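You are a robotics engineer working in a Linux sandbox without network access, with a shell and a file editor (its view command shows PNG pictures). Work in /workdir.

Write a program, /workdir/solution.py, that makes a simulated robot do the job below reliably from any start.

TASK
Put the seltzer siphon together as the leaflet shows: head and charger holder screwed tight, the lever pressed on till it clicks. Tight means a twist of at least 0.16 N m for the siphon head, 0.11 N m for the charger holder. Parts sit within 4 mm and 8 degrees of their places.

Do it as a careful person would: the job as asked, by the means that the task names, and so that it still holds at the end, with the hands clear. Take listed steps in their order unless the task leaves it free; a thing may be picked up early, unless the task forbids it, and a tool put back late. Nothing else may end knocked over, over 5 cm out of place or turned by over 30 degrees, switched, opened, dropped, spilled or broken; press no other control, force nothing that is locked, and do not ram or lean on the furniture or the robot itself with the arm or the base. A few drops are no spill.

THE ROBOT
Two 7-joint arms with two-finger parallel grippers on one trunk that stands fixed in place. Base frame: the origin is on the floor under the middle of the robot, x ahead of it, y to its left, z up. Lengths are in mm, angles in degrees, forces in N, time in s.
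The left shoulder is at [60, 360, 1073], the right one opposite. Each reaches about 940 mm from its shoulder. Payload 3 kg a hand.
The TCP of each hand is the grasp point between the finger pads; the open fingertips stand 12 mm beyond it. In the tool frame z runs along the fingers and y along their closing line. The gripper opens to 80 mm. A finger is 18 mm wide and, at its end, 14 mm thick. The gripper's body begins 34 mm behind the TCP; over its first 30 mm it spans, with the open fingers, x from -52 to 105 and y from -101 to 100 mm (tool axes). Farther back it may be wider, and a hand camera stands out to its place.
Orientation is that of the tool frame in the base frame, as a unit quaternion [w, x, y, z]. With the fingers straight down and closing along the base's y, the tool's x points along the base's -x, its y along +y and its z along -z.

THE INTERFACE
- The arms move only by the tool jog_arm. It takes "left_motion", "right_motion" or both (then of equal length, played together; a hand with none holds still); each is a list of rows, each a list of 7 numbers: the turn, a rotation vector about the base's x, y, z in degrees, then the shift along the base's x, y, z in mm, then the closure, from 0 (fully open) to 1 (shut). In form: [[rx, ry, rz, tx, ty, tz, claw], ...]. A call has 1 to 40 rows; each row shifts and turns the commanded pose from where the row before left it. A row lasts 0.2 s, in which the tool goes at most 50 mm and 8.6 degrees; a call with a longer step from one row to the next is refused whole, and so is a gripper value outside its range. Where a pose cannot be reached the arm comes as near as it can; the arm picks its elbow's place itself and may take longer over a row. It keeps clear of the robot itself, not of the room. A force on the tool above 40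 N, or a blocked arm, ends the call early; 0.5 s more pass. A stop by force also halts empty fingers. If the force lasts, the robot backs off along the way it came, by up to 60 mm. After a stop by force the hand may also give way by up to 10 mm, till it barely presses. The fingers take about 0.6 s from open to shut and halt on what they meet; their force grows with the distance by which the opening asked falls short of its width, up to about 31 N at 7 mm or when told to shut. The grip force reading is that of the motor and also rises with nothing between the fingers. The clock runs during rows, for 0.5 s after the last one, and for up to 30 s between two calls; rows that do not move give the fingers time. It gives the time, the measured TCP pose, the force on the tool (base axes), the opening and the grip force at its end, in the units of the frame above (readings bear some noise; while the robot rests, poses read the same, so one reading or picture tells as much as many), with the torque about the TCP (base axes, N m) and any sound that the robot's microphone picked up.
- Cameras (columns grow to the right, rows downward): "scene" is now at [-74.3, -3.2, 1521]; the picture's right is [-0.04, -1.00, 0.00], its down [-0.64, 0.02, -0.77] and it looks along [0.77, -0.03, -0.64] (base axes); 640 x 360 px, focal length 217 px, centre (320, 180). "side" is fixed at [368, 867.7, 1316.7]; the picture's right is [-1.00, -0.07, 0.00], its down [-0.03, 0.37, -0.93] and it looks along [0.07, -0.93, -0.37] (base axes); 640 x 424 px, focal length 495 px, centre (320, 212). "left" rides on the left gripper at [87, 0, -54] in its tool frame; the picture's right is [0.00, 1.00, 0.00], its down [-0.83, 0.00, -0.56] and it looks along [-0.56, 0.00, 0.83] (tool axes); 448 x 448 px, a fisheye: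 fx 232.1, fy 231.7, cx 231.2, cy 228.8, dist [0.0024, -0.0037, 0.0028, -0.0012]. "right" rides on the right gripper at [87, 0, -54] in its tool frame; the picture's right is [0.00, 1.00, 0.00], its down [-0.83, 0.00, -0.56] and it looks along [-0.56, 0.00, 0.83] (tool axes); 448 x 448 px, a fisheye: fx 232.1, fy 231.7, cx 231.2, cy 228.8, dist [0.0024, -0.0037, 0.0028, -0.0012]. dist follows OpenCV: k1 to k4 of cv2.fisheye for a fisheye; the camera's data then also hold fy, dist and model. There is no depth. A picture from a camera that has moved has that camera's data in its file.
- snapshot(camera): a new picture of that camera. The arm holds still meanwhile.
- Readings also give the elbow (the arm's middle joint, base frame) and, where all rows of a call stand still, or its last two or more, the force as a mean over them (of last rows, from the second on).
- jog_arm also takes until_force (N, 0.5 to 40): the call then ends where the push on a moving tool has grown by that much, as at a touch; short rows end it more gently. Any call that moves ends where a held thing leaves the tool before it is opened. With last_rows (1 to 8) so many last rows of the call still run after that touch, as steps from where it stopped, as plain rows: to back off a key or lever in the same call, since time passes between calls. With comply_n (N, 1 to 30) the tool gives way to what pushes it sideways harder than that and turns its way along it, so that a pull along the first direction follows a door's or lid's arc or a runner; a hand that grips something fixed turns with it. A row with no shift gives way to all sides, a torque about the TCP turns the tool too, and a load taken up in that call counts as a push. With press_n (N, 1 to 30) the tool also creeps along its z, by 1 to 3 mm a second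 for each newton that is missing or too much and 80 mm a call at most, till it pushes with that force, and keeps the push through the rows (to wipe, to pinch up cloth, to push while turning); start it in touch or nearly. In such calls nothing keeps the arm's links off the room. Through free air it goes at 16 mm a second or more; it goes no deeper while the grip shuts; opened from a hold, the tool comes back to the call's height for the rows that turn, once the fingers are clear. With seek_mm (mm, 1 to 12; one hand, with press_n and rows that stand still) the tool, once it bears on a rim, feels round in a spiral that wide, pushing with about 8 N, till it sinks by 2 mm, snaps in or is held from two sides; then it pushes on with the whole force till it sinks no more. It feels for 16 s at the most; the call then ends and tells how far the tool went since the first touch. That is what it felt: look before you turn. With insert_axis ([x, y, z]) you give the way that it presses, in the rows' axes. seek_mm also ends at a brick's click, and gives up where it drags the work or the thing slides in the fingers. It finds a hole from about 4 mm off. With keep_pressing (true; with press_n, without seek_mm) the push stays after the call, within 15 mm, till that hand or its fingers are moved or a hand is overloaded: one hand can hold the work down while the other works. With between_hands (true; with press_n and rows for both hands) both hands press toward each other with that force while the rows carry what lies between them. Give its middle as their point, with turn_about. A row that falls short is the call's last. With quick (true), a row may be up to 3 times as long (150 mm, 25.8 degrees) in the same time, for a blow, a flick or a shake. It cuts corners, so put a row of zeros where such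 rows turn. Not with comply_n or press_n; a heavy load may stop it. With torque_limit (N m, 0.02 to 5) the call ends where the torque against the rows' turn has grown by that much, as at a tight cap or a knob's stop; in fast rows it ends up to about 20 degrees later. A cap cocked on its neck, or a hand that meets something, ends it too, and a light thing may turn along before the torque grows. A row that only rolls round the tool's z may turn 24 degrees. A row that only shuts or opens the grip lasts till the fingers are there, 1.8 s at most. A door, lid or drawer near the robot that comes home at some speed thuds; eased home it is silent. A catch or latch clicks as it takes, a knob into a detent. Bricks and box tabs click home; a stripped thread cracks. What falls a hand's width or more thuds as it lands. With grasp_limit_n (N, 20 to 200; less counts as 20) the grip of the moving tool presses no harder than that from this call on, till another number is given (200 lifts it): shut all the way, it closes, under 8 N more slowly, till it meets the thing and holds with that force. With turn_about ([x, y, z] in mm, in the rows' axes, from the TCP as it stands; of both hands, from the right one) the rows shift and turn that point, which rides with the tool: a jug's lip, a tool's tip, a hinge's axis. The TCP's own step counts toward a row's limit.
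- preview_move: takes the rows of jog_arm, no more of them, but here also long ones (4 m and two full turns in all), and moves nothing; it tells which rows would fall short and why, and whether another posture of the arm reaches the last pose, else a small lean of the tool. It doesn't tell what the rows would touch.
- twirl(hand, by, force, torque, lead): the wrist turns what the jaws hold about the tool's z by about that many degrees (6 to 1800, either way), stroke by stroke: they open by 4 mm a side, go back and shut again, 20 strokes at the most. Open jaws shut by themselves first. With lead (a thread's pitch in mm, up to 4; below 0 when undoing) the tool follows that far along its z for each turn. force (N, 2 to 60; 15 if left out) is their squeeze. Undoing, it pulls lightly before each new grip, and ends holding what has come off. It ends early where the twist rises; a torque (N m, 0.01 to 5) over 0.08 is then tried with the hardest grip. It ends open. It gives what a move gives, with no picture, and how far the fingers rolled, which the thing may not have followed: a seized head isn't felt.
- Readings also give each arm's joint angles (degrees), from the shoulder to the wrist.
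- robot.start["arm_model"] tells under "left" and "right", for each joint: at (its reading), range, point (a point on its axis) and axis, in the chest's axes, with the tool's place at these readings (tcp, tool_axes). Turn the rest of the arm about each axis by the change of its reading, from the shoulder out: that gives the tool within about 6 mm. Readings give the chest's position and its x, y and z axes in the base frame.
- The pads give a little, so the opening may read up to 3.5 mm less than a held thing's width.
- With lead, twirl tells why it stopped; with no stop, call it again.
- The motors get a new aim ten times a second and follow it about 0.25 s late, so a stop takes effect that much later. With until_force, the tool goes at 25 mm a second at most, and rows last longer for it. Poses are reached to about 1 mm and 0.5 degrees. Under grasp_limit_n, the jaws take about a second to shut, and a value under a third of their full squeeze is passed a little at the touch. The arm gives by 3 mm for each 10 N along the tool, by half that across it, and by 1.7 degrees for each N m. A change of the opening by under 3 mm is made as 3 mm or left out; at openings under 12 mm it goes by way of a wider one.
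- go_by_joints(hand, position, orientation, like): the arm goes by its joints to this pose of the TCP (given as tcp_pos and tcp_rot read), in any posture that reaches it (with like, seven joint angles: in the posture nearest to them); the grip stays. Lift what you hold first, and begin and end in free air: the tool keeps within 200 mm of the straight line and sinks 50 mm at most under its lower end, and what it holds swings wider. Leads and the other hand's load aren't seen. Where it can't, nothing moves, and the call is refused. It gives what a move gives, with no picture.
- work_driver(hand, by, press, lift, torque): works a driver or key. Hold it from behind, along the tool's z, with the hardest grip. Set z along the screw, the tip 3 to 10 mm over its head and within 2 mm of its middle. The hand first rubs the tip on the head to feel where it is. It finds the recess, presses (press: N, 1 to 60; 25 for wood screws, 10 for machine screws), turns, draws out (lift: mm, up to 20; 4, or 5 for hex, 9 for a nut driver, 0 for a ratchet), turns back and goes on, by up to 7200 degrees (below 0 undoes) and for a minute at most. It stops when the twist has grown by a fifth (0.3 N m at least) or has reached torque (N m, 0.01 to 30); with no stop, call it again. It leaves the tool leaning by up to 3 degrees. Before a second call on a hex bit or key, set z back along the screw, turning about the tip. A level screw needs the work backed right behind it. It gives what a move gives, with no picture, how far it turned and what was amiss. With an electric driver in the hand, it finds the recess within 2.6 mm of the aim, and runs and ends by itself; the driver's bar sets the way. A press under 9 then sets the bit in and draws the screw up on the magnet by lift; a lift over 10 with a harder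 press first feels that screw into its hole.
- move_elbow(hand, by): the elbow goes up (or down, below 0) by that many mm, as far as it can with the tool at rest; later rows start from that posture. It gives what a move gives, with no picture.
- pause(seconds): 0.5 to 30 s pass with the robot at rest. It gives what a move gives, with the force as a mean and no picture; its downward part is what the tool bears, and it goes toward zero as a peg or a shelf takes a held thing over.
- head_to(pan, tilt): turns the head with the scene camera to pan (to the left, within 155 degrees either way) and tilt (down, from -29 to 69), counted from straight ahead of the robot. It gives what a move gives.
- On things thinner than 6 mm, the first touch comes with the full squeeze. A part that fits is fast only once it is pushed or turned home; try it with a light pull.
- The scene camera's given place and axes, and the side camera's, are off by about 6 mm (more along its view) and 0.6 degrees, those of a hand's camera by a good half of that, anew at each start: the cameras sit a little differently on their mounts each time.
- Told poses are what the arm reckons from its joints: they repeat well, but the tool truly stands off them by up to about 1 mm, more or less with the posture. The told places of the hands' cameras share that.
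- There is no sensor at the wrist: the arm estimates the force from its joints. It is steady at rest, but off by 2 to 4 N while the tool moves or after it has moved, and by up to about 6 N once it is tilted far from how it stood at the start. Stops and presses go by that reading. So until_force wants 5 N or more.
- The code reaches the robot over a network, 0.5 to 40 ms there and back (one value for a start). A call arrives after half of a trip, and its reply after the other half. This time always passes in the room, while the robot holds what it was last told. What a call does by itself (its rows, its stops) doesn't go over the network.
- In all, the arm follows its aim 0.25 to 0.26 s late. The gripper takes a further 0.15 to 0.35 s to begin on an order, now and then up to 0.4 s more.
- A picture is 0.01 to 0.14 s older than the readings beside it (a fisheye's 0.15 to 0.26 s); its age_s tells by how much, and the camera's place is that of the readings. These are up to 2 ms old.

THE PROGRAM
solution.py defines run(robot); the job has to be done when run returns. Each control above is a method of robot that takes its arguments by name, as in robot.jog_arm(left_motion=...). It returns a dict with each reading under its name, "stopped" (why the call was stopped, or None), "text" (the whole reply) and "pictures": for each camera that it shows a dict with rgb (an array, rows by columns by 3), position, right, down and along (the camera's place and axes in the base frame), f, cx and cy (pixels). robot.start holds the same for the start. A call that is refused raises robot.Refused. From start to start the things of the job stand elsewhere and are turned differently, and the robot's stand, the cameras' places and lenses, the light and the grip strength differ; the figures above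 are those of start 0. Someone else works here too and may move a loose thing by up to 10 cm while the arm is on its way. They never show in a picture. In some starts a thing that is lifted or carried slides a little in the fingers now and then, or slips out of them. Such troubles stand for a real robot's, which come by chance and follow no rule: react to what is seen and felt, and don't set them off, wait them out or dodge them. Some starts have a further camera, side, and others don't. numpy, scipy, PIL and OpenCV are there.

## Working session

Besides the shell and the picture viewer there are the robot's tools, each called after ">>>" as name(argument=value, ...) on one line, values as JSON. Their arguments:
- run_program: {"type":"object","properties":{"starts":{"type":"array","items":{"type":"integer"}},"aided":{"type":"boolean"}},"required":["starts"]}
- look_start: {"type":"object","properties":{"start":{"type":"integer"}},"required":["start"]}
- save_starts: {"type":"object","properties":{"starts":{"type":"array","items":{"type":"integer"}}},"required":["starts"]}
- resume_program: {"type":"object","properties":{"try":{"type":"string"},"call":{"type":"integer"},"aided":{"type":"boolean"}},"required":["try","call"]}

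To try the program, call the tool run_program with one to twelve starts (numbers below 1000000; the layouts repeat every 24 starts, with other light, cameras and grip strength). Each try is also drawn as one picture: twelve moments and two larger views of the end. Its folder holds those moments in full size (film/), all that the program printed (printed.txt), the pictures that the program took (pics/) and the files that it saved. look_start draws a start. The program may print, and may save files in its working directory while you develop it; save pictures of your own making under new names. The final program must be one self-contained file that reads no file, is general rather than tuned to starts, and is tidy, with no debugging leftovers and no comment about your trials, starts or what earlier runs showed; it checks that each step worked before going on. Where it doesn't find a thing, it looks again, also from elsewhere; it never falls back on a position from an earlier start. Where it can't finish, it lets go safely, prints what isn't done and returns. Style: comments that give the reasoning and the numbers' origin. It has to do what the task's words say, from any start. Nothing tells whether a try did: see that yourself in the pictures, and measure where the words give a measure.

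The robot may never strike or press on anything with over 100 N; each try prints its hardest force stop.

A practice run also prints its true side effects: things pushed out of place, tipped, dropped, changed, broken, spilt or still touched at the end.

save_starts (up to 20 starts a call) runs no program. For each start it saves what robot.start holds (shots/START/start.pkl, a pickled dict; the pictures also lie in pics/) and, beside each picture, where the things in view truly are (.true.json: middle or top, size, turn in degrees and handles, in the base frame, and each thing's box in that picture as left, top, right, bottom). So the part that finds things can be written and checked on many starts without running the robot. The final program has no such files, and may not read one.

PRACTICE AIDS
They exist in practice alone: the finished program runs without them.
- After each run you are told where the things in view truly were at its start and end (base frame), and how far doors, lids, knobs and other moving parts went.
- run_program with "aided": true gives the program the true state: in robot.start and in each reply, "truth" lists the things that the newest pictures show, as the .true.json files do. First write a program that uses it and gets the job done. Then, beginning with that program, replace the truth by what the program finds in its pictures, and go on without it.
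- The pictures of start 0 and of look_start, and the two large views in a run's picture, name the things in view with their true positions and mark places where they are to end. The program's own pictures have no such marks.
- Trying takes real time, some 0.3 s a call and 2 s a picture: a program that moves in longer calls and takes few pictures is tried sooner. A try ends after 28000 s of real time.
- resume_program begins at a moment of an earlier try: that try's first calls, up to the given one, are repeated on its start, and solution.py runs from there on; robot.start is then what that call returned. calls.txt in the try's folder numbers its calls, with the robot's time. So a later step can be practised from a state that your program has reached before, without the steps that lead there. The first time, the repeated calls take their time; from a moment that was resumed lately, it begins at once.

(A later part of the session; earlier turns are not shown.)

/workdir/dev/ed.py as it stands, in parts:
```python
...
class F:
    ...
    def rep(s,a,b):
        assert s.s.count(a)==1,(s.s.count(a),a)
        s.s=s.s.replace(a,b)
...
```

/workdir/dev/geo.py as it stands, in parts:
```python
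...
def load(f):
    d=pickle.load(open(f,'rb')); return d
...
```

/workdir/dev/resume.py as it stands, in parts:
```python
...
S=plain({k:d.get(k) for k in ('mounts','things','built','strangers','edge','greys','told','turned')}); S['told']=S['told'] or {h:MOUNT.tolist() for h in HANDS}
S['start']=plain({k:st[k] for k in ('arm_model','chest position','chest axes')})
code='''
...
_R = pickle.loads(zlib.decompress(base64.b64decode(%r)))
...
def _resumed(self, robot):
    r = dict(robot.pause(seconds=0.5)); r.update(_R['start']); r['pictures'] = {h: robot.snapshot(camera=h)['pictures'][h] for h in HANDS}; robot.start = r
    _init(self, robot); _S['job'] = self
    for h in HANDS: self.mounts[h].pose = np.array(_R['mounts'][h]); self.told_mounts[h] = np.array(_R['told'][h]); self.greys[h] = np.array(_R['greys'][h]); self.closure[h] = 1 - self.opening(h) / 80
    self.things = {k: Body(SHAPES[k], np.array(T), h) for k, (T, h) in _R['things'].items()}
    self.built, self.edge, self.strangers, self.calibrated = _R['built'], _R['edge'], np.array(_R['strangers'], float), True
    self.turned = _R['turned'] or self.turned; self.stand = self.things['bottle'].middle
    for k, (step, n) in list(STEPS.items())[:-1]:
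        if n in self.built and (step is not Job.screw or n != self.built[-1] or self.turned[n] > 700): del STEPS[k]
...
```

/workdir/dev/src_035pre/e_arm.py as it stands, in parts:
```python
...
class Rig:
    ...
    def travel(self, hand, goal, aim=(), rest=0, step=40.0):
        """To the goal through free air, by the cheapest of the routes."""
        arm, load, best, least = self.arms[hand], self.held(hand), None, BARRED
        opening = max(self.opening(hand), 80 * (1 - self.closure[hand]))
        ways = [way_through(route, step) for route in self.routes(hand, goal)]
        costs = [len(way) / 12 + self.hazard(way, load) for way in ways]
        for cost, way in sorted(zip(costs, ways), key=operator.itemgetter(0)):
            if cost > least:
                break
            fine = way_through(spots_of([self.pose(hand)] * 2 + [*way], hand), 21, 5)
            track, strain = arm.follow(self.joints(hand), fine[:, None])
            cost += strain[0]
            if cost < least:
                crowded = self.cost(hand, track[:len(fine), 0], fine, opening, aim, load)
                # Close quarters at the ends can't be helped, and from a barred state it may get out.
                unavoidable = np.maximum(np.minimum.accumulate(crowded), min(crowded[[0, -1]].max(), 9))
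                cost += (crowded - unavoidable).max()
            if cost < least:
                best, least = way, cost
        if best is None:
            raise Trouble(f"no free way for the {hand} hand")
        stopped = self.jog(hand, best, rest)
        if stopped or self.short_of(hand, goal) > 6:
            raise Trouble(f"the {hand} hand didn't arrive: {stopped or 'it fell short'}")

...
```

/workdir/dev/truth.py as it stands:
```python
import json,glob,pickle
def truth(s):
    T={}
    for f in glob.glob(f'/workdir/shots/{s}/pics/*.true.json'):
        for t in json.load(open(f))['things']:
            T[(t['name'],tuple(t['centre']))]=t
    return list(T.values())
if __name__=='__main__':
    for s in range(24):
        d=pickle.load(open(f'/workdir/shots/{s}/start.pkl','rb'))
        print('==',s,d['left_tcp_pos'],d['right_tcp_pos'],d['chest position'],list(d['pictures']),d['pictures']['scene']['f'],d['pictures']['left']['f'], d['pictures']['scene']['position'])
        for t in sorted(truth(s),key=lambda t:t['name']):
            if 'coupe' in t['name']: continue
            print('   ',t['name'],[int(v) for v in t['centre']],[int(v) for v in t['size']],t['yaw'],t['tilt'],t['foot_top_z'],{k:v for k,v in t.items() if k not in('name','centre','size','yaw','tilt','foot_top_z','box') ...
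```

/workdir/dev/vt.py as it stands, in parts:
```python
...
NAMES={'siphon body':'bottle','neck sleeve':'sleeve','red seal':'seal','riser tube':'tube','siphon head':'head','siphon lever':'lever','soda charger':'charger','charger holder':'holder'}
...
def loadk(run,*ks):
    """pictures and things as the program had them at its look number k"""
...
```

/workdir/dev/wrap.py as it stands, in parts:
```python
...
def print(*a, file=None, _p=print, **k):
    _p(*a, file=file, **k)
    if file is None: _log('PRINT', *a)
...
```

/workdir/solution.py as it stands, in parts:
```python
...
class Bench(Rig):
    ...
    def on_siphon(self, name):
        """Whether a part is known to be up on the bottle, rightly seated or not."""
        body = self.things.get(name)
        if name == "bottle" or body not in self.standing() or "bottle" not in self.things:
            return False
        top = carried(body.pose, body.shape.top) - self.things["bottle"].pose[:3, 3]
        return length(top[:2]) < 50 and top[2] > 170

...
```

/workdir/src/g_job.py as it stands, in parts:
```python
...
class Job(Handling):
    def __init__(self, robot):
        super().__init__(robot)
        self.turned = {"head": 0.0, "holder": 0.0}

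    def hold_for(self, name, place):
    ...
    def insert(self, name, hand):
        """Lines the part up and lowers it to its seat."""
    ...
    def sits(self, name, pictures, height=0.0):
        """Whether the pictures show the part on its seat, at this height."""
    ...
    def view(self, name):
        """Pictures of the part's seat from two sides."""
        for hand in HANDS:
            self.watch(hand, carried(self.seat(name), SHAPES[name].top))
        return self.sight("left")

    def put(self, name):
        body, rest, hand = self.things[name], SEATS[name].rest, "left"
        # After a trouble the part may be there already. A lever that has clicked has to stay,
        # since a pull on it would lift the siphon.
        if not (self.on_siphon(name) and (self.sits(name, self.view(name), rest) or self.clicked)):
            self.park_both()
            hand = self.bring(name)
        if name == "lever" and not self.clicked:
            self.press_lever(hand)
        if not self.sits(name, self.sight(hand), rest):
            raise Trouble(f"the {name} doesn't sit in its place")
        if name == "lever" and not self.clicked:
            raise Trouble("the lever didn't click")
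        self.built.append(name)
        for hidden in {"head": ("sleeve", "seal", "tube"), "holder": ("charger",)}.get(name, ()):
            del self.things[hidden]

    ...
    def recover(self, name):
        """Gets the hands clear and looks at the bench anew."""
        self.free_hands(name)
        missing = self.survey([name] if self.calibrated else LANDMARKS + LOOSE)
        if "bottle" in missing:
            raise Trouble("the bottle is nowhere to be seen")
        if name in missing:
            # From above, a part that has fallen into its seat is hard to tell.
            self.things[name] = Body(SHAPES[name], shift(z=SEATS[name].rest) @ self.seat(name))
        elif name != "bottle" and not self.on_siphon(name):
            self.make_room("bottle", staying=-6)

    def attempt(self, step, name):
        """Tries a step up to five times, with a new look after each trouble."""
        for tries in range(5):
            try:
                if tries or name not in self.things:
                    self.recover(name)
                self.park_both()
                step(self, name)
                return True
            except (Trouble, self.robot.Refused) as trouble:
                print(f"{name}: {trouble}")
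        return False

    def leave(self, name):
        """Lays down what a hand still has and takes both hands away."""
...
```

```bash
cd /workdir/dev; cat > /tmp/q.py <<'EOF'
import sys; sys.path.insert(0,'/workdir/dev')
from vt import *
print([(t['name'],t['centre'],t['size']) for t in truth(3) if t['name'] not in NAMES])
for f in sorted(glob.glob('/tmp/first_03[04]*.pkl')):
    n=int(f.split('start')[1][:-4])%24; S=pickle.load(open(f,'rb'))['strangers']; out=[]
    for t in truth(n):
        if t['name'] in NAMES or t['foot_top_z'][1]<745 or t['centre'][0]>950 or not -620<t['centre'][1]<450: continue
        r=t['size'][0]/2; a=np.arange(0,6.28,.3); rim=np.c_[t['centre'][0]+r*np.cos(a),t['centre'][1]+r*np.sin(a),np.full(len(a),t['foot_top_z'][1])]
        d=KDTree(S).query(rim)[0]; out.append('%s(%d,%d) %d/%d'%(t['name'][:5],*t['centre'][:2],np.median(d),d.max()))
    print(n,*out)
EOF
python3 /tmp/q.py | cut -c1-900
```

```text
[('gold-rimmed coupe', [635.0, 450.0, 774.0], [62.0, 62.0, 88.0]), ('gold-rimmed coupe', [735.0, 355.0, 774.0], [62.0, 62.0, 88.0]), ('drying peg', [632.0, -2.0, 743.0], [40.0, 40.0, 27.0]), ('gold-rimmed coupe', [735.0, 450.0, 774.0], [62.0, 62.0, 88.0]), ('gold-rimmed coupe', [635.0, 545.0, 774.0], [62.0, 62.0, 88.0])]
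10 gold-(785,305) 4/5 dryin(670,16) 279/299 gold-(685,400) 3/4
11 dryin(631,-161) 314/335 dryin(774,8) 170/263 gold-(735,255) 3/5
13 gold-(735,355) 3/5 dryin(596,-9) 277/297 dryin(773,145) 117/195
14
15 dryin(688,117) 189/209 dryin(810,213) 85/140
16 dryin(678,146) 232/250 gold-(735,405) 3/5
17 gold-(735,155) 3/5 gold-(635,250) 4/5 gold-(735,250) 3/5 gold-(635,345) 3/5 gold-(735,345) 3/5 gold-(835,250) 4/5 gold-(835,345) 3/5 dryin(672,-161) 161/178
18
19 dryin(683,36) 201/219 dryin(820,109) 79/162 dark (660,-500) 3/5
20 gold-(735,355) 3/5 dryin(812,153) 90/140 dryin(652,-35) 264/282
21 dryin(692,141) 181/201 dark (660,-500) 3/7 dryin(766,263) 87/132
9 dryin(685,71) 247/272 gold-(735,355) 3/5
9 dryin(685,71) 248/273 gold-(735,355) 3/5
10 gold-(785,305) 4/5 dryin(670,16) 279/298 gold-(685,400) 3/4
11 dryin(631,-161) 308/328 dryin(774,8) 167/263 gold-(735,255) 3/5
13 gold-(735,355) 3/5 dryin(596,-9) 280/299 dryin(773,145) 118/195
14
15 dryin(688,117) 190/211 dryin(810,213) 87/146
16 dryin(678,146) 233/251 gold-(735,405) 3/5
17 gold-(735,155) 3/5 gold-(635,250) 4/5 gold-(735,250) 3/5 gold-(635,345) 3/5 gold-(735,345) 3/5 gold-(835,250) 4/5 gold-(835,345) 4/6 dryin(672,-161) 212/230
18
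19 dryin(683,36) 199/218 dryin(820,109) 78/160 dark (660,-500) 3/5
20 gold-(735,355) 3/5 dryin(812,153) 134/208 dryin(652,-35) 263/282
21 dryin(692,141) 231/250 dark (660,-500) 3/5 dryin(766,263) 113/204
```

```bash
cd /workdir/dev; cat > /tmp/e.py <<'EOF'
import sys; sys.path.insert(0,'/workdir/dev')
from ed import F
with F('src/e_arm.py') as f:
    f.rep("cost += (crowded - unavoidable).max()","cost += 4 * (crowded - unavoidable).max()")
with F('src/g_job.py') as f:
    f.rep('''        if not (self.on_siphon(name) and (self.sits(name, self.view(name), rest) or self.clicked)):
''','''        caught = name == "lever" and self.clicked
        if not (self.on_siphon(name) and (self.sits(name, self.view(name), rest) or caught)):
''')
    f.rep('''"""Tries a step up to five times, with a new look after each trouble."""
        for tries in range(5):
''','''"""Tries a step up to seven times, with a new look after each trouble."""
        self.vain_searches = 0
        for tries in range(7):
''')
    f.rep('''                print(f"{name}: {trouble}")
        return False''','''                print(f"{name}: {trouble}")
            if self.vain_searches > 1 and name not in self.things:
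                break
        return False''')
    f.rep('''        if "bottle" in missing:
''','''        self.vain_searches += name in missing
        if "bottle" in missing:
''')
    f.rep('''        self.turned = {"head": 0.0, "holder": 0.0}
''','''        self.turned, self.vain_searches = {"head": 0.0, "holder": 0.0}, 0
''')
with F('dev/resume.py') as f:
    f.rep("self.stand = self.things['bottle'].middle","self.clutter = np.array(_R['clutter'], float)")
    f.rep("S['start']=","S0=loadk(sys.argv[1].replace('s','_start'),9)[2]['strangers']; S['clutter']=S0[S0[:,2]<760].tolist()\nS['start']=")
EOF
python3 /tmp/e.py; cd ..; python3 dev/build.py dev/wrap.py; python3 -m pyflakes solution.py 2>/dev/null | head; python3 -c "import ast;ast.parse(open('solution.py').read())"
```

```text
(no output)
```

>>> run_program(starts=[14,15,105,109,110,111,114,117], aided=true)

```text
start 14: the program ran to its end; ended at 884 s after 469 calls; force stops 0; side effects: none; picture: runs/035_start14/film.png
truly, at the start (base frame, mm): siphon body middle [621.0, 118.0, 819.0], turned 99.0 degrees; neck sleeve middle [797.0, 295.0, 779.0], turned -76.0 degrees; red seal middle [778.0, 106.0, 752.0], turned -79.0 degrees; riser tube middle [811.0, 241.0, 825.0], turned -76.0 degrees; soda charger middle [815.0, 7.0, 762.0], turned 176.0 degrees; siphon head middle [798.0, -132.0, 762.0], turned -14.0 degrees; siphon lever middle [644.0, -54.0, 738.0], turned 97.0 degrees; charger holder middle [679.0, 36.0, 746.0], turned -29.0 degrees; gold-rimmed coupe middle [735.0, 455.0, 774.0], turned -90.0 degrees; gold-rimmed coupe middle [635.0, 550.0, 774.0], turned -90.0 degrees
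truly, at the end (base frame, mm): siphon body middle [658.0, -5.0, 819.0], turned 99.0 degrees; neck sleeve middle [658.0, -6.0, 882.0], turned -120.0 degrees; red seal middle [658.0, -6.0, 914.0], turned -74.0 degrees; riser tube middle [659.0, -6.0, 846.0], turned -99.0 degrees; soda charger middle [627.0, 18.0, 950.0], turned 173.0 degrees; siphon head middle [658.0, 18.0, 928.0], turned 53.0 degrees; siphon lever middle [645.0, -23.0, 959.0], turned 54.0 degrees; charger holder middle [626.0, 18.0, 962.0], turned 126.0 degrees; gold-rimmed coupe middle [635.0, 550.0, 774.0], turned -90.0 degrees; dark shelf ring middle [659.0, -507.0, 747.0], turned -90.0 degrees; gold-rimmed coupe middle [735.0, 455.0, 774.0], turned -90.0 degrees; shelf rest middle [660.0, -506.0, 736.0], turned -89.0 degrees; gold-rimmed coupe middle [735.0, 550.0, 774.0], turned -90.0 degrees; gold-rimmed coupe middle [635.0, 645.0, 774.0], turned -90.0 degrees
head: the right hand didn't arrive: stopped in row 12 (right hand): the held thing left the tool; the commanded pose is now the measured one
lever: the lever doesn't sit in its place
The siphon is put together.

start 15: the program ran to its end; ended at 713 s after 379 calls; force stops 0; side effects: none; picture: runs/035_start15/film.png
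truly, at the start (base frame, mm): siphon body middle [609.0, 29.0, 819.0], turned 158.0 degrees; neck sleeve middle [829.0, 265.0, 779.0], turned -110.0 degrees; red seal middle [688.0, 117.0, 752.0], turned -123.0 degrees; riser tube middle [810.0, 213.0, 825.0], turned -110.0 degrees; soda charger middle [741.0, -27.0, 762.0], turned 37.0 degrees; siphon head middle [666.0, -334.0, 762.0], turned 151.0 degrees; siphon lever middle [626.0, -126.0, 738.0], turned 175.0 degrees; charger holder middle [827.0, 41.0, 746.0], turned 137.0 degrees; drying peg middle [688.0, 117.0, 743.0], turned -123.0 degrees; gold-rimmed coupe middle [735.0, 455.0, 774.0], turned -90.0 degrees; drying block middle [810.0, 213.0, 750.0], turned -110.0 degrees; gold-rimmed coupe middle [635.0, 550.0, 774.0], turned -90.0 degrees
truly, at the end (base frame, mm): siphon body middle [618.0, 0.0, 819.0], turned 160.0 degrees; neck sleeve middle [618.0, -1.0, 882.0], turned -86.0 degrees; red seal middle [618.0, -1.0, 914.0], turned -116.0 degrees; riser tube middle [618.0, -1.0, 846.0], turned -114.0 degrees; soda charger middle [641.0, -32.0, 950.0], turned 126.0 degrees; siphon head middle [610.0, -22.0, 928.0], turned -145.0 degrees; siphon lever middle [635.0, 13.0, 959.0], turned -144.0 degrees; charger holder middle [641.0, -32.0, 962.0], turned 96.0 degrees; gold-rimmed coupe middle [635.0, 550.0, 774.0], turned -90.0 degrees; dark shelf ring middle [660.0, -500.0, 747.0], turned -90.0 degrees; gold-rimmed coupe middle [735.0, 455.0, 774.0], turned -90.0 degrees; shelf rest middle [660.0, -500.0, 736.0], turned -90.0 degrees; gold-rimmed coupe middle [735.0, 550.0, 774.0], turned -90.0 degrees; gold-rimmed coupe middle [635.0, 645.0, 774.0], turned -90.0 degrees
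charger: the right hand didn't arrive: stopped in row 5 (right hand): the held thing left the tool; the commanded pose is now the measured one
The siphon is put together.

start 105: the program ran to its end; ended at 626 s after 327 calls; force stops 0; side effects: none; picture: runs/035_start105/film.png
truly, at the start (base frame, mm): siphon body middle [613.0, 20.0, 819.0], turned 87.0 degrees; neck sleeve middle [884.0, 193.0, 779.0], turned -100.0 degrees; red seal middle [685.0, 70.0, 752.0], turned -87.0 degrees; riser tube middle [875.0, 138.0, 825.0], turned -100.0 degrees; soda charger middle [735.0, -68.0, 762.0], turned -179.0 degrees; siphon head middle [765.0, -149.0, 762.0], turned 96.0 degrees; siphon lever middle [681.0, -40.0, 738.0], turned 75.0 degrees; charger holder middle [646.0, -170.0, 746.0], turned -37.0 degrees; gold-rimmed coupe middle [735.0, 355.0, 774.0], turned -90.0 degrees; gold-rimmed coupe middle [635.0, 450.0, 774.0], turned -90.0 degrees; drying peg middle [685.0, 70.0, 743.0], turned -87.0 degrees; gold-rimmed coupe middle [735.0, 450.0, 774.0], turned -90.0 degrees
truly, at the end (base frame, mm): siphon body middle [598.0, 159.0, 819.0], turned 87.0 degrees; neck sleeve middle [598.0, 159.0, 882.0], turned -101.0 degrees; red seal middle [599.0, 159.0, 914.0], turned -100.0 degrees; riser tube middle [874.0, 138.0, 825.0], turned -103.0 degrees; soda charger middle [735.0, -68.0, 762.0], turned -179.0 degrees; siphon head middle [765.0, -149.0, 762.0], turned 96.0 degrees; siphon lever middle [681.0, -40.0, 738.0], turned 75.0 degrees; charger holder middle [646.0, -170.0, 746.0], turned -37.0 degrees; gold-rimmed coupe middle [635.0, 450.0, 774.0], turned -90.0 degrees; gold-rimmed coupe middle [635.0, 545.0, 774.0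], turned -90.0 degrees; gold-rimmed coupe middle [735.0, 355.0, 774.0], turned -90.0 degrees; gold-rimmed coupe middle [735.0, 450.0, 774.0], turned -90.0 degrees; gold-rimmed coupe middle [735.0, 545.0, 774.0], turned -90.0 degrees; dark shelf ring middle [660.0, -600.0, 747.0], turned -90.0 degrees; shelf rest middle [660.0, -600.0, 736.0], turned -90.0 degrees
truly, parts that move: light switch rocker turns from -7 (shut) to 7 (open) degrees: 7 at the start, 7 to 7 on the way, 7 at the end
tube: the fingers didn't close on the tube as they should
tube: the fingers didn't close on the tube as they should
tube: the fingers didn't close on the tube as they should
tube: the fingers didn't close on the tube as they should
tube: the fingers didn't close on the tube as they should
tube: the fingers didn't close on the tube as they should
tube: the fingers didn't close on the tube as they should
Not done: push the riser tube in; set the head on; screw the head tight; press the lever on; put the charger in; set the holder on; screw the holder tight; see that all sits in its place

start 109: the program ran to its end; ended at 760 s after 405 calls; force stops 0; side effects: none; picture: runs/035_start109/film.png
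truly, at the start (base frame, mm): siphon body middle [807.0, -132.0, 819.0], turned 164.0 degrees; neck sleeve middle [772.0, 200.0, 779.0], turned -89.0 degrees; red seal middle [596.0, -9.0, 752.0], turned -90.0 degrees; riser tube middle [773.0, 145.0, 825.0], turned -89.0 degrees; soda charger middle [707.0, 149.0, 762.0], turned 46.0 degrees; siphon head middle [641.0, -222.0, 762.0], turned 84.0 degrees; siphon lever middle [776.0, -19.0, 738.0], turned 143.0 degrees; charger holder middle [770.0, -231.0, 746.0], turned 134.0 degrees; gold-rimmed coupe middle [735.0, 355.0, 774.0], turned -90.0 degrees; gold-rimmed coupe middle [635.0, 450.0, 774.0], turned -90.0 degrees; gold-rimmed coupe middle [735.0, 450.0, 774.0], turned -90.0 degrees; drying peg middle [596.0, -9.0, 743.0], turned -90.0 degrees; drying block middle [773.0, 145.0, 750.0], turned -89.0 degrees
truly, at the end (base frame, mm): siphon body middle [618.0, -140.0, 819.0], turned 157.0 degrees; neck sleeve middle [618.0, -139.0, 882.0], turned -111.0 degrees; red seal middle [619.0, -140.0, 914.0], turned -86.0 degrees; riser tube middle [619.0, -140.0, 846.0], turned -120.0 degrees; soda charger middle [601.0, -104.0, 950.0], turned 3.0 degrees; siphon head middle [629.0, -120.0, 928.0], turned 25.0 degrees; siphon lever middle [598.0, -149.0, 959.0], turned 24.0 degrees; charger holder middle [601.0, -104.0, 962.0], turned -64.0 degrees; gold-rimmed coupe middle [635.0, 450.0, 774.0], turned -90.0 degrees; gold-rimmed coupe middle [635.0, 545.0, 774.0], turned -90.0 degrees; gold-rimmed coupe middle [735.0, 355.0, 774.0], turned -90.0 degrees; gold-rimmed coupe middle [735.0, 450.0, 774.0], turned -90.0 degrees; gold-rimmed coupe middle [735.0, 545.0, 774.0], turned -90.0 degrees; dark shelf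 ring middle [660.0, -600.0, 747.0], turned -90.0 degrees; shelf rest middle [660.0, -600.0, 736.0], turned -90.0 degrees
holder: the right hand didn't arrive: stopped in row 5 (right hand): the held thing left the tool; the commanded pose is now the measured one
The siphon is put together.

start 110: the program ran to its end; ended at 709 s after 377 calls; force stops 0; side effects: none; picture: runs/035_start110/film.png
truly, at the start (base frame, mm): siphon body middle [621.0, 118.0, 819.0], turned 99.0 degrees; neck sleeve middle [797.0, 295.0, 779.0], turned -76.0 degrees; red seal middle [778.0, 106.0, 752.0], turned -79.0 degrees; riser tube middle [811.0, 241.0, 825.0], turned -76.0 degrees; soda charger middle [815.0, 7.0, 762.0], turned 176.0 degrees; siphon head middle [798.0, -132.0, 762.0], turned -14.0 degrees; siphon lever middle [644.0, -54.0, 738.0], turned 97.0 degrees; charger holder middle [679.0, 36.0, 746.0], turned -29.0 degrees
truly, at the end (base frame, mm): siphon body middle [597.0, -144.0, 819.0], turned 94.0 degrees; neck sleeve middle [597.0, -144.0, 882.0], turned -109.0 degrees; red seal middle [597.0, -145.0, 914.0], turned -62.0 degrees; riser tube middle [598.0, -145.0, 846.0], turned -103.0 degrees; soda charger middle [600.0, -105.0, 950.0], turned 165.0 degrees; siphon head middle [617.0, -132.0, 928.0], turned -4.0 degrees; siphon lever middle [576.0, -143.0, 959.0], turned -4.0 degrees; charger holder middle [600.0, -105.0, 962.0], turned 125.0 degrees; gold-rimmed coupe middle [635.0, 550.0, 774.0], turned -90.0 degrees; dark shelf ring middle [660.0, -500.0, 747.0], turned -90.0 degrees; gold-rimmed coupe middle [735.0, 455.0, 774.0], turned -90.0 degrees; shelf rest middle [660.0, -500.0, 736.0], turned -90.0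 degrees; gold-rimmed coupe middle [735.0, 550.0, 774.0], turned -90.0 degrees; gold-rimmed coupe middle [635.0, 645.0, 774.0], turned -90.0 degrees
charger: the charger doesn't sit in its place
The siphon is put together.

start 111: the program ran to its end; ended at 995 s after 489 calls; force stops 0; side effects: ss holder is still touched; picture: runs/035_start111/film.png
truly, at the start (base frame, mm): siphon body middle [609.0, 29.0, 819.0], turned 158.0 degrees; neck sleeve middle [829.0, 264.0, 779.0], turned -110.0 degrees; red seal middle [688.0, 117.0, 752.0], turned -123.0 degrees; riser tube middle [810.0, 213.0, 825.0], turned -110.0 degrees; soda charger middle [741.0, -28.0, 762.0], turned 37.0 degrees; siphon head middle [666.0, -334.0, 762.0], turned 151.0 degrees; siphon lever middle [626.0, -127.0, 738.0], turned 175.0 degrees; charger holder middle [827.0, 41.0, 746.0], turned 137.0 degrees; drying peg middle [688.0, 117.0, 743.0], turned -123.0 degrees; drying block middle [810.0, 213.0, 750.0], turned -110.0 degrees; gold-rimmed coupe middle [735.0, 455.0, 774.0], turned -90.0 degrees; gold-rimmed coupe middle [635.0, 550.0, 774.0], turned -90.0 degrees
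truly, at the end (base frame, mm): siphon body middle [595.0, 99.0, 819.0], turned 158.0 degrees; neck sleeve middle [595.0, 99.0, 882.0], turned -98.0 degrees; red seal middle [595.0, 100.0, 914.0], turned -135.0 degrees; riser tube middle [596.0, 100.0, 846.0], turned -122.0 degrees; soda charger middle [556.0, 104.0, 950.0], turned 65.0 degrees; siphon head middle [584.0, 120.0, 928.0], turned 82.0 degrees; siphon lever middle [592.0, 78.0, 959.0], turned 81.0 degrees; charger holder middle [502.0, -381.0, 1084.0], turned -170.0 degrees; gold-rimmed coupe middle [635.0, 550.0, 774.0], turned -90.0 degrees; dark shelf ring middle [660.0, -500.0, 747.0], turned -90.0 degrees; gold-rimmed coupe middle [735.0, 455.0, 774.0], turned -90.0 degrees; shelf rest middle [660.0, -500.0, 736.0], turned -90.0 degrees; gold-rimmed coupe middle [735.0, 550.0, 774.0], turned -90.0 degrees; gold-rimmed coupe middle [635.0, 645.0, 774.0], turned -90.0 degrees
head: the right hand didn't arrive: stopped in row 6 (right hand): the held thing left the tool; the commanded pose is now the measured one
lever: the right hand didn't arrive: stopped in row 9 (right hand): the held thing left the tool; the commanded pose is now the measured one
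holder: the holder isn't where it was
holder: the holder isn't to be seen on the siphon
holder: the holder isn't to be seen on the siphon
Not done: set the holder on; screw the holder tight; see that all sits in its place

start 114: the program ran to its end; ended at 899 s after 385 calls; force stops 0; side effects: none; picture: runs/035_start114/film.png
truly, at the start (base frame, mm): siphon body middle [658.0, 66.0, 819.0], turned 74.0 degrees; neck sleeve middle [812.0, 189.0, 779.0], turned -80.0 degrees; red seal middle [738.0, 145.0, 752.0], turned -104.0 degrees; riser tube middle [822.0, 135.0, 825.0], turned -80.0 degrees; soda charger middle [775.0, 17.0, 762.0], turned -93.0 degrees; siphon head middle [697.0, -264.0, 762.0], turned 176.0 degrees; siphon lever middle [730.0, -132.0, 738.0], turned -171.0 degrees; charger holder middle [809.0, -60.0, 746.0], turned 70.0 degrees; drying peg middle [738.0, 145.0, 743.0], turned -104.0 degrees
truly, at the end (base frame, mm): siphon body middle [630.0, 41.0, 819.0], turned 75.0 degrees; neck sleeve middle [629.0, 41.0, 882.0], turned -108.0 degrees; red seal middle [630.0, 41.0, 914.0], turned -116.0 degrees; riser tube middle [629.0, 41.0, 846.0], turned -95.0 degrees; soda charger middle [775.0, 17.0, 762.0], turned -93.0 degrees; siphon head middle [605.0, 174.0, 748.0], turned 176.0 degrees; siphon lever middle [730.0, -132.0, 738.0], turned -171.0 degrees; charger holder middle [809.0, -60.0, 746.0], turned 70.0 degrees; gold-rimmed coupe middle [635.0, 550.0, 774.0], turned -90.0 degrees; dark shelf ring middle [660.0, -500.0, 747.0], turned -90.0 degrees; gold-rimmed coupe middle [735.0, 455.0, 774.0], turned -90.0 degrees; shelf rest middle [660.0, -500.0, 736.0], turned -90.0 degrees; gold-rimmed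 coupe middle [735.0, 550.0, 774.0], turned -90.0 degrees; gold-rimmed coupe middle [635.0, 645.0, 774.0], turned -90.0 degrees
bottle: the bottle isn't where it was
head: the right hand didn't arrive: stopped in row 5 (right hand): the held thing left the tool; the commanded pose is now the measured one
head: the right hand didn't arrive: stopped in row 7 (right hand): the held thing left the tool; the commanded pose is now the measured one
head: the hand met something on its way to the head
head: the hand met something on its way to the head
head: the hand met something on its way to the head
head: the hand met something on its way to the head
head: the hand met something on its way to the head
Not done: set the head on; screw the head tight; press the lever on; put the charger in; set the holder on; screw the holder tight; see that all sits in its place

start 117: the program ran to its end; ended at 1245 s after 676 calls; force stops 0; side effects: none; picture: runs/035_start117/film.png
truly, at the start (base frame, mm): siphon body middle [742.0, -104.0, 819.0], turned -11.0 degrees; neck sleeve middle [766.0, 318.0, 779.0], turned -90.0 degrees; red seal middle [692.0, 141.0, 752.0], turned -107.0 degrees; riser tube middle [766.0, 262.0, 825.0], turned -90.0 degrees; soda charger middle [628.0, -56.0, 762.0], turned -16.0 degrees; siphon head middle [655.0, 38.0, 762.0], turned -125.0 degrees; siphon lever middle [822.0, 54.0, 738.0], turned 28.0 degrees; charger holder middle [798.0, -213.0, 746.0], turned 145.0 degrees; drying block middle [766.0, 263.0, 750.0], turned -90.0 degrees; drying peg middle [692.0, 141.0, 743.0], turned -107.0 degrees; gold-rimmed coupe middle [735.0, 455.0, 774.0], turned -90.0 degrees; dark shelf ring middle [660.0, -500.0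, 747.0], turned -90.0 degrees; shelf rest middle [660.0, -500.0, 736.0], turned -90.0 degrees
truly, at the end (base frame, mm): siphon body middle [661.0, 1.0, 819.0], turned -9.0 degrees; neck sleeve middle [660.0, 0.0, 882.0], turned -69.0 degrees; red seal middle [659.0, 1.0, 914.0], turned -106.0 degrees; riser tube middle [660.0, 1.0, 846.0], turned -108.0 degrees; soda charger middle [696.0, -16.0, 950.0], turned -9.0 degrees; siphon head middle [664.0, -22.0, 928.0], turned -116.0 degrees; siphon lever middle [670.0, 20.0, 959.0], turned -116.0 degrees; charger holder middle [696.0, -17.0, 962.0], turned -29.0 degrees; gold-rimmed coupe middle [635.0, 550.0, 774.0], turned -90.0 degrees; dark shelf ring middle [660.0, -500.0, 747.0], turned -90.0 degrees; gold-rimmed coupe middle [735.0, 455.0, 774.0], turned -90.0 degrees; shelf rest middle [660.0, -500.0, 736.0], turned -90.0 degrees; gold-rimmed coupe middle [735.0, 550.0, 774.0], turned -90.0 degrees; gold-rimmed coupe middle [635.0, 645.0, 774.0], turned -90.0 degrees
seal: the seal doesn't sit in its place
seal: the seal doesn't sit in its place
seal: the seal isn't to be seen on the siphon
seal: the seal isn't to be seen on the siphon
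holder: the holder isn't where it was
The siphon is put together.
```

```bash
cd /workdir/dev; python3 sum.py 035 | sed 's/stopped in row/row/g; s/the held thing left the tool[^F]*/LEFT /g; s/the commanded pose is now the measured one//g' | cut -c1-1500
```

```text
start14 |bot:l v |sle:l v29.8 insp(sle [-0.4 -0.2 -2.2] t1 0.86) |sea:l v0.3 |tub:l v-4.1 insp(tub [ 1.7 -1.6 -0.4] t0 0.90) |hea:r !c118(r row 12 (right hand): LEFT F [1.1, 2.3, -0.1]) <c118 the right hand didn't arrive: row 12 (right hand): LEFT 
start15 |bot:l v |sle:l v29.2 |sea:l v1.1 |tub:l v-0.1 insp(tub [ 2.5 -1.6 -0.7] t1 0.87) |hea:r v6.4 715[0.21,0.55,0.8,0.18] |lev:r v |lev:r v-1.8 |cha:r !c239(r row 5 (right hand): LEFT F [-0.9, 0.1, 1.0]) <c239 the right hand didn't arrive: row 5 (right hand): LEFT 
start105 |bot:l v |sle:l v30.6 |sea:r v0.3 |tub:l <c92 the fingers didn't close on the tube as they should> |tub:l <c124 the fingers didn't close on the tube as they should> |tub:l <c155 the fingers didn't close on the tube as they should> conf(k59 tube 0.51) |tub:l <c208 the fingers didn't close on the tube as they should> |tub:l <c240 the fingers didn't close on the tube as they should> |tub:l <c293 the fingers didn't close on the tube as they should> |tub:l <c324 the fingers didn't close on the tube as they should> <c327 done: push the riser tube in; set the head on; screw the head tight; press the lever on; put the charger in; set the holder on; screw the holder tight; see that all sits in its place> t626 real 800 cpu 63
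start109 |bot:r v |sle:l slid(k13 -6 6 -4 6 6 0) v29.9 |sea:l v1.6 conf(k22 tube 0.45) |tub:l v1.3 |hea:r v6.5 724[-0.13,0.04,0.0,0.05,0.12,0.22,0.38,-0.29] |lev:l v-3.0 |cha:l v-0.1 |hol:r !c260(r row 5 (right hand): LEFT F [-1.5, -1.4, 1.6]) <c260 the right hand didn't arrive: row 5 (right hand): LEFT 
start110 |bot:l v |sle:l v30.0 |sea:l v0.1 |tub:l v-0.4 |hea:r v7.0 724[0.06,0.37,0.58,0.11] |lev:r v-0.5 |cha:l v-0.4 insp(cha [-1.5  0.4 -3.8] t1 0.84) <c241 the charger doesn't sit in its place> |hol:l v |hol:l v3.6 726[0.12,0.31,0.74,0.15] t709 real 1748 cpu 50
start111 |bot:l v |sle:l v29.2 |sea:l v2.3 |tub:l v2.5 |hea:r !c117(r row 6 (right hand): LEFT F [0.4, 0.3, -1.5]) <c117 the right hand didn't arrive: row 6 (right hand): LEFT F [-0.2, 0.8, -1.2]) <c248 the right hand didn't arrive: row 9 (right hand): LEFT F [0.3, -0.8, -1.5] ['right hand out of reach, approached as far as the arm can: row 5 (row 5: the arm is stretched; short by 9.0 mm and 0.0 degrees)']) |cha:r v-0.2 |hol:r v conf(k73 holder 0.00) |hol:l <c349 the holder isn't where it was> MISSING ['holder']  insp(hol [-5.6  3.5 -1.9] t0 0.07) <c417 the holder isn't to be seen on the siphon> MISSING ['holder']  insp(hol [-4.6  3.3 -0.5] t0 0.05) <c487 the holder isn't to be seen on the siphon> <c489 done: set the holder on; screw the holder tight; see that all sits in its place> t995 real 1770 cpu 131
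start114 |bot:l v conf(k10 bottle 0.08) <c36 the bottle isn't where it was> |sle:l v30.0 |sea:l v0.4 |tub:l v0.7 |hea:r !c143(r row 5 (right hand): LEFT F [0.6, -1.4, 0.6]) <c143 the right hand didn't arrive: row 5 (right hand): LEFT F [0.2, 0.2, -1.2]) <c175 the right hand didn't arrive: row 7 (right hand): LEFT 
start117 |bot:l v |sle:l v29.4 |sea:l v1.7 insp(sea [-6.   1.6 -1.5] t0 0.94) <c82 the seal doesn't sit in its place> insp(sea [-6.3  2.  -1.3] t0 0.97) |sea:l bot(k33 0.52) bot(k34 0.58) v-0.3 insp(sea [-0.1  0.5 -5.4] t1 0.60) <c136 the seal doesn't sit in its place> insp(sea [-4.7  2.7 -1.1] t1 0.97) |sea:l bot(k47 0.58) bot(k48 0.50) v-0.6 insp(sea [ 2. -5.  2.] t0 0.27) <c187 the seal isn't to be seen on the siphon> MISSING ['seal']  insp(sea [-4.5  1.  -1.5] t0 0.98) |sea:r v-0.3 insp(sea [ 7.8 -2.  -1.5] t0 0.23) <c284 the seal isn't to be seen on the siphon> MISSING ['seal']  insp(sea [-4.1 -1.4 -1.6] t0 0.95) |sea:r v-0.9 insp(sea [-3.5 -0.8 -1. ] t1 0.96) |tub:l v0.1 |hea:l v7.0 721[0.21,0.56,0.84,0.15] |lev:l slid(k130 2 0 -10 1 -28 3) v-2.7 |cha:l v-0.6 conf(k140 holder 0.22) |hol:r <c549 the holder isn't where it was> |bot:r v907.5 |hol:r held(k155 0.46) v4.4 insp(hol [ 0.6 -0.7  3.2] t1 0.51) conf(k157 bottle 0.46) 732[0.12,0.39,0.7,0.24] t1245 real 2191 cpu 81
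```

```bash
cd /workdir/runs; grep -A3 "confirm.*tube" 035_start105/log.txt | head -8 | cut -c1-170; echo; grep -n "lever" 035_start14/log.txt | grep -v survey | head -16 | cut -c1-210; echo; awk '$1~/^c(3[0-5][0-9])$/' 035_start111/log.txt | cut -c1-190; echo;  awk '$1~/^c(1[4-9][0-9]|2[0-3][0-9])$/' 035_start114/log.txt | sed 's/bottle err.*head/head/' | cut -c1-170
```

```text
c87 t159  confirm k21 l tube err[ 2.3  1.6 -0.2] [0.66]
c90 t162  confirm k22 l tube err[ 3.4  1.8 -0.2] [0.87]
c92 t165 take tube left cost 1.6 at [875.5 140.4 912.3  20.5  -0.1 -23.9] op 24.3 36.1
c92 t165 PRINT tube: the fingers didn't close on the tube as they should
c117 t212 survey k30 missing [] edge 538.0 strangers 18463 bottle err[ 0.   2.6 -0.2]; rack@[874.7 139.8 730. ]; seal err[-0.9  2.7  0.5]; peg@[684.5  71.6 730. ]; tube e
c119 t220  confirm k31 l tube err[ 1.3  1.8 -0.2] [0.7]
c122 t224  confirm k32 l tube err[ 2.9  2.2 -0.2] [0.81]
c124 t226 take tube left cost 1.6 at [875.4 140.4 912.5  20.5  -0.3 -23.8] op 24.3 36.0

63:c241 t475  confirm k49 l lever err[1.  2.2 0.5] dyaw -0.5 [0.81]
64:c244 t481  confirm k50 l lever err[0.4 2.7 0.5] dyaw -0.4 [0.82]
65:c246 t483 take lever left cost 1.3 at [641.6 -28.9 745.1 -83.5   0.4 -12.2] op 18.4 27.3
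66:c251 t494  sight k51 head err[1.4 1.5 0.3] dyaw -0.4 | lever err[ 1.2  1.  -1.2] dyaw 0.1 lean 0.4/1 slid [-0.4 -0.2 -0.6  0.1 -0.4  0.3] [0.88, 0.65, 0.61, 0.6, 0.54, 0.54, 0.49]
67:c255 t497  sight k52 head err[1.  1.7 0.3] dyaw -0.3 | lever err[ 0.3  1.2 -1.2] dyaw -1.7 slid [-0.2 -0.2 -0.5  0.  -0.7 -0.9] [0.9, 0.47, 0.46, 0.37, 0.49, 0.4, 0.51]
71:c261 t507  inspect lever err[-1.4 -1.7 -3.1] dyaw -0.5 lean 0.9/0 False off [-1.6 -2.2 -2.8] turn 1.2 [0.7]
72:c261 t507 PRINT lever: the lever doesn't sit in its place
75:c290 t568  inspect lever err[ 0.9  0.3 -0.5] dyaw -0.7 True off [-3.   1.2 -1.2] turn 4.1 [0.66]
77:c292 t568  inspect lever err[ 0.8  0.3 -0.5] dyaw -0.8 True off [-2.9  1.2 -1. ] turn 3.9 [0.67]
130:c467 t878  inspect lever err[-0.1  2.3 -0.5] dyaw -0.3 True off [ 0.1  0.4 -0.7] turn 0.6 [0.69]
133:c469 t884 final {'bottle': ([658.0, -5.0, 819.0], 99.0, 0), 'sleeve': ([658.0, -6.0, 882.0], -120.0, 0), 'seal': ([658.0, -6.0, 914.0], -74.0, 0), 'tube': ([659.0, -6.0, 846.0], -99.0, 0), 'charger': ([627.

c301 t570  sight k64 head err[-0.6 -0.5  0.3] dyaw -1.0 | lever err[-1.4 -0.  -1. ] dyaw 0.5 lean 0.5/1 slid [-0.1  0.2 -0.   0.  -0.9 -0. ] [0.95, 0.86, 0.86]
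c303 t571    ! r stopped in row 22 (right hand): the force on the tool changed by as much as was asked; the commanded pose now  snap F [0.8, -0.1, -1.0] 
c303 t576  sank [np.float64(-0.4)] at [595.8 101.4 966.3  80.9  -0.6  24.4] op 18.0
c305 t578    ! r None  F [0.3, -0.8, -1.5] ['right hand out of reach, approached as far as the arm can: row 5 (row 5: the arm is stretched; short by 9.0 mm and 0.0 degrees)']
c307 t580  sight k65 head err[-1.5  0.4  0.3] dyaw -1.1 |  [0.91]
c307 t580  inspect lever err[-2.1  0.2 -0.5] dyaw -0.1 True off [ 0.   0.1 -1.3] turn 0.4 [0.87]
c311 t591  confirm k66 r charger err[-0.9 -0.3  0.4] [0.98]
c314 t595  confirm k67 r charger err[-1.9  0.5  0.4] [0.99]
c316 t597 take charger right cost 0.4 at [738.8 -28.  783.  -36.5   0.4  -0.4] op 17.0 44.1
c321 t607  sight k68 head err[-0.1 -0.5  0.3] dyaw -0.4 | charger err[-1.4 -0.3 -0.5] lean 1.0/0 slid [ 0.9 -0.7 -0.6 -0.7 -1.  -0.2] [0.97, 0.92, 0.92]
c325 t610  sight k69 head err[ 0.2 -0.4  0.3] dyaw -0.3 | charger err[-0.7  0.1 -0.2] lean 0.3/1 slid [ 1.4 -0.9 -0.8 -0.6 -0.7 -0.1] [0.97, 0.88, 0.87]
c327 t611    ! r stopped in row 24 (right hand): the force on the tool changed by as much as was asked; the commanded pose now   F [-0.2, 1.0, -0.7] 
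c327 t616  sank [np.float64(-0.2)] at [555.5 104.2 971.7  -9.3  -0.1   1.3] op 16.8
c331 t619  sight k70 head err[-0.1 -0.3  0.3] dyaw -0.6 |  [0.96]
c331 t619  inspect charger err[-0.3  0.7  0.4] True off [ 0.4 -0.6 -0.7] turn 1.1 [0.79]
c335 t637  confirm k71 r holder err[-0.5  0.7 -0.4] lean 90.0/90 [0.93]
c338 t641  confirm k72 r holder err[-1.  -0.2 -0.4] lean 90.0/90 [0.8]
c340 t644 take holder right cost 11.8 at [824.1  38.6 749.9 227.2  -0.   35.1] op 56.8 44.6
c344 t655    ! r stopped in row 12 (right hand): the force on the tool changed by as much as was asked; the commanded pose now   F [-0.4, 0.7, -0.8] 
c344 t658  sank [np.float64(-188.0)] at [ 596.8 -104.3  749.9  -44.9    0.1   34.9] op 48.8
c349 t672  confirm k73 l holder err[  92.3  283.2 -337.4] lean 90.0/98 [0.0]
c349 t672 take holder left cost 5.9 at [ 587.3 -109.4  820.1 -134.9    0.1   34.8] op 52.9 0.0
c349 t672 PRINT holder: the holder isn't where it was

c141 t253 take head right cost 0.9 at [ 715.5 -249.8  765.   128.4    0.     0.3] op 46.0 36.4
c143 t254    ! r stopped in row 5 (right hand): the held thing left the tool; the commanded pose is now the measured one  F [0.6, -1.4, 0.6] 
c143 t257 PRINT head: the right hand didn't arrive: stopped in row 5 (right hand): the held thing left the tool; the commanded pose is now the measured one
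c166 t302 survey k44 missing [] edge 538.0 strangers 17030 head err[-0.3 -1.4  1.2] dyaw 0.4 lean 45.0/45
c168 t330  confirm k45 r head err[-0.3  2.   1.2] dyaw -0.6 lean 45.0/45 [0.67]
c171 t334  confirm k46 r head err[-0.3  2.4  1.2] dyaw -0.2 lean 45.0/45 [0.71]
c173 t336 take head right cost 1.7 at [ 695.8 -265.6  772.9   73.4    2.2  -24.3] op 45.8 37.9
c175 t337    ! r stopped in row 7 (right hand): the held thing left the tool; the commanded pose is now the measured one  F [0.2, 0.2, -1.2] 
c175 t340 PRINT head: the right hand didn't arrive: stopped in row 7 (right hand): the held thing left the tool; the commanded pose is now the measured one
c200 t388 survey k54 missing [] edge 538.0 strangers 16544 head err[-0.3 -0.7 -0.3] dyaw 1.4 lean 151.0/151
c202 t416  confirm k55 r head err[-1.4  3.3 -0.3] dyaw -1.1 lean 151.0/151 [0.77]
c205 t420  confirm k56 r head err[-1.6  3.2 -0.3] dyaw -0.3 lean 151.0/151 [0.8]
c207 t422 take head right cost 12.9 at [ 626.6 -235.9  783.8  119.3    0.1  -34.9] op 47.5 37.0
c210 t428    ! r stopped in row 13 (right hand): the force on the tool changed by as much as was asked; the commanded pose now   F [-0.6, 1.0, 1.0] 
c210 t431  sank [np.float64(-129.5)] at [ 630.9 -146.9  772.3   -1.8   20.2   42.8] op 47.4
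c236 t480 survey k64 missing [] edge 538.0 strangers 16604 head err[-1.5 -0.9 -0.3] dyaw 0.2 lean 151.0/151
c238 t509  confirm k65 l head err[-0.2 -0.7 -0.3] dyaw -1.1 lean 151.0/151 [0.68]
```

```bash
cd /workdir/runs; awk '$1~/^c([6-8][0-9]|1[0-3][0-9])$/' 035_start117/log.txt | grep -v survey | cut -c1-200; awk '$1~/^c(54[0-9])$/' 035_start117/log.txt | cut -c1-150; grep -h "take tube" 0{29,30,35}*/log.txt | grep -v "op -" | awk '{print $(NF-1)}' | sort -n | tr '\n' ' '
```

```text
c62 t130  confirm k16 l seal err[1.7 1.5 0.5] [0.99]
c65 t134  confirm k17 l seal err[1.2 1.2 0.5] [0.97]
c67 t136 take seal left cost 0.2 at [693.4 142.2 760.4 -89.8  -0.2  -0.1] op 31.2 39.4
c72 t144  sight k18 bottle err[ 1.1  0.5 -0.2] | seal err[ 0.4 -0.   0.1] slid [ 0.  -0.7 -0.2 -0.3 -0.  -0. ] [0.92, 0.93, 0.93]
c76 t148  sight k19 bottle err[ 1.   0.1 -0.2] | seal err[ 0.9 -0.7 -0.4] lean 1.0/0 slid [ 0.  -1.4 -0.8 -1.1 -0.  -0.1] [0.89, 0.91, 0.91]
c78 t149    ! l stopped in row 6 (left hand): the force on the tool changed by as much as was asked; the commanded pose now li  F [0.8, 0.8, 1.4] 
c78 t150  sank [np.float64(1.7)] at [714.7 -58.8 925.  -82.8   0.2   1.2] op 31.2
c82 t154  sight k20 bottle err[ 1.2 -0.1 -0.2] |  [0.91]
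c82 t154  inspect seal err[ 0.2 -0.5 -1. ] False off [-6.   1.6 -1.5] turn 0.5 [0.94]
c82 t154 PRINT seal: the seal doesn't sit in its place
c109 t209  sight k29 bottle err[ 4.1 -1.1 -0.2] |  [0.94]
c109 t209  inspect seal err[ 2.7 -1.  -0.8] False off [-6.3  2.  -1.3] turn 0.5 [0.97]
c113 t218  confirm k30 l seal err[ 1.3  0.4 -0.8] [0.96]
c116 t222  confirm k31 l seal err[ 2.2  0.1 -0.8] [0.94]
c118 t225 take seal left cost 0.1 at [711.3 -57.8 920.9 -23.   -0.2   0.1] op 31.1 39.2
c123 t231  sight k32 bottle err[ 4.4 -1.1 -1.2] lean 0.0/2 | seal err[ 3.6 -1.  -1.8] lean 0.9/1 slid [ 1.  -0.6 -0.2 -0.3 -0.7  0. ] [0.68, 0.92, 0.93]
c127 t234  sight k33 bottle err[ 1.9 -0.6 -1.2] lean 0.0/3 | seal err[ 2.7 -0.6 -1.6] lean 0.1/1 slid [ 0.8 -0.5 -0.  -0.3 -0.9 -0.1] [0.52, 0.92, 0.92]
c130 t234  sight k34 bottle err[ 2.   0.2 -1.2] lean 0.0/2 | seal err[ 2.4 -1.2 -1.6] lean 0.1/1 slid [ 0.7 -0.4  0.1 -0.1 -0.8 -0.2] [0.58, 0.9, 0.9]
c132 t236    ! l stopped in row 8 (left hand): the force on the tool changed by as much as was asked; the commanded pose now li  F [-1.0, 1.7, -1.8] 
c132 t238  sank [np.float64(-0.3)] at [719.2 -60.9 922.1 -27.2   0.1   1.6] op 31.1
c136 t241  sight k35 bottle err[ 1.   0.7 -0.2] |  [0.91]
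c136 t241  inspect seal err[ 5.9 -1.7 -4.9] lean 1.0/0 False off [-0.1  0.5 -5.4] turn 1.0 [0.6]
c136 t241 PRINT seal: the seal doesn't sit in its place
c542 t970  sight k138 head err[2.3 0.9 0.3] dyaw -0.5 |  [0.94]
c542 t970  inspect charger err[ 2.8 -0.1  0.4] True off [-0.  -0.3  0.1] turn 0.1 [0.87]
c546 t980  confirm k139 r holder err[ 1.   1.  -0.4] lean 90.0/90 [0.88]
c549 t984  confirm k140 r holder err[ 52.  -12.   -0.4] lean 90.0/90 [0.22]
c549 t984 take holder right cost 10.5 at [ 791.4 -206.   750.2  -34.9    0.1  -23.9] op 52.9 0.0
c549 t984 PRINT holder: the holder isn't where it was
0.0 0.0 0.0 0.0 11.0 11.0 11.0 11.0 11.0 11.0 11.1 11.1 11.1 11.1 11.1 11.1 11.2 11.2 11.2 11.2 11.2 11.2 11.2 11.2 11.2 11.2 11.3 11.3 11.3 11.3 11.3 24.3 24.3 24.3 24.3 24.3 24.3 24.3 
```

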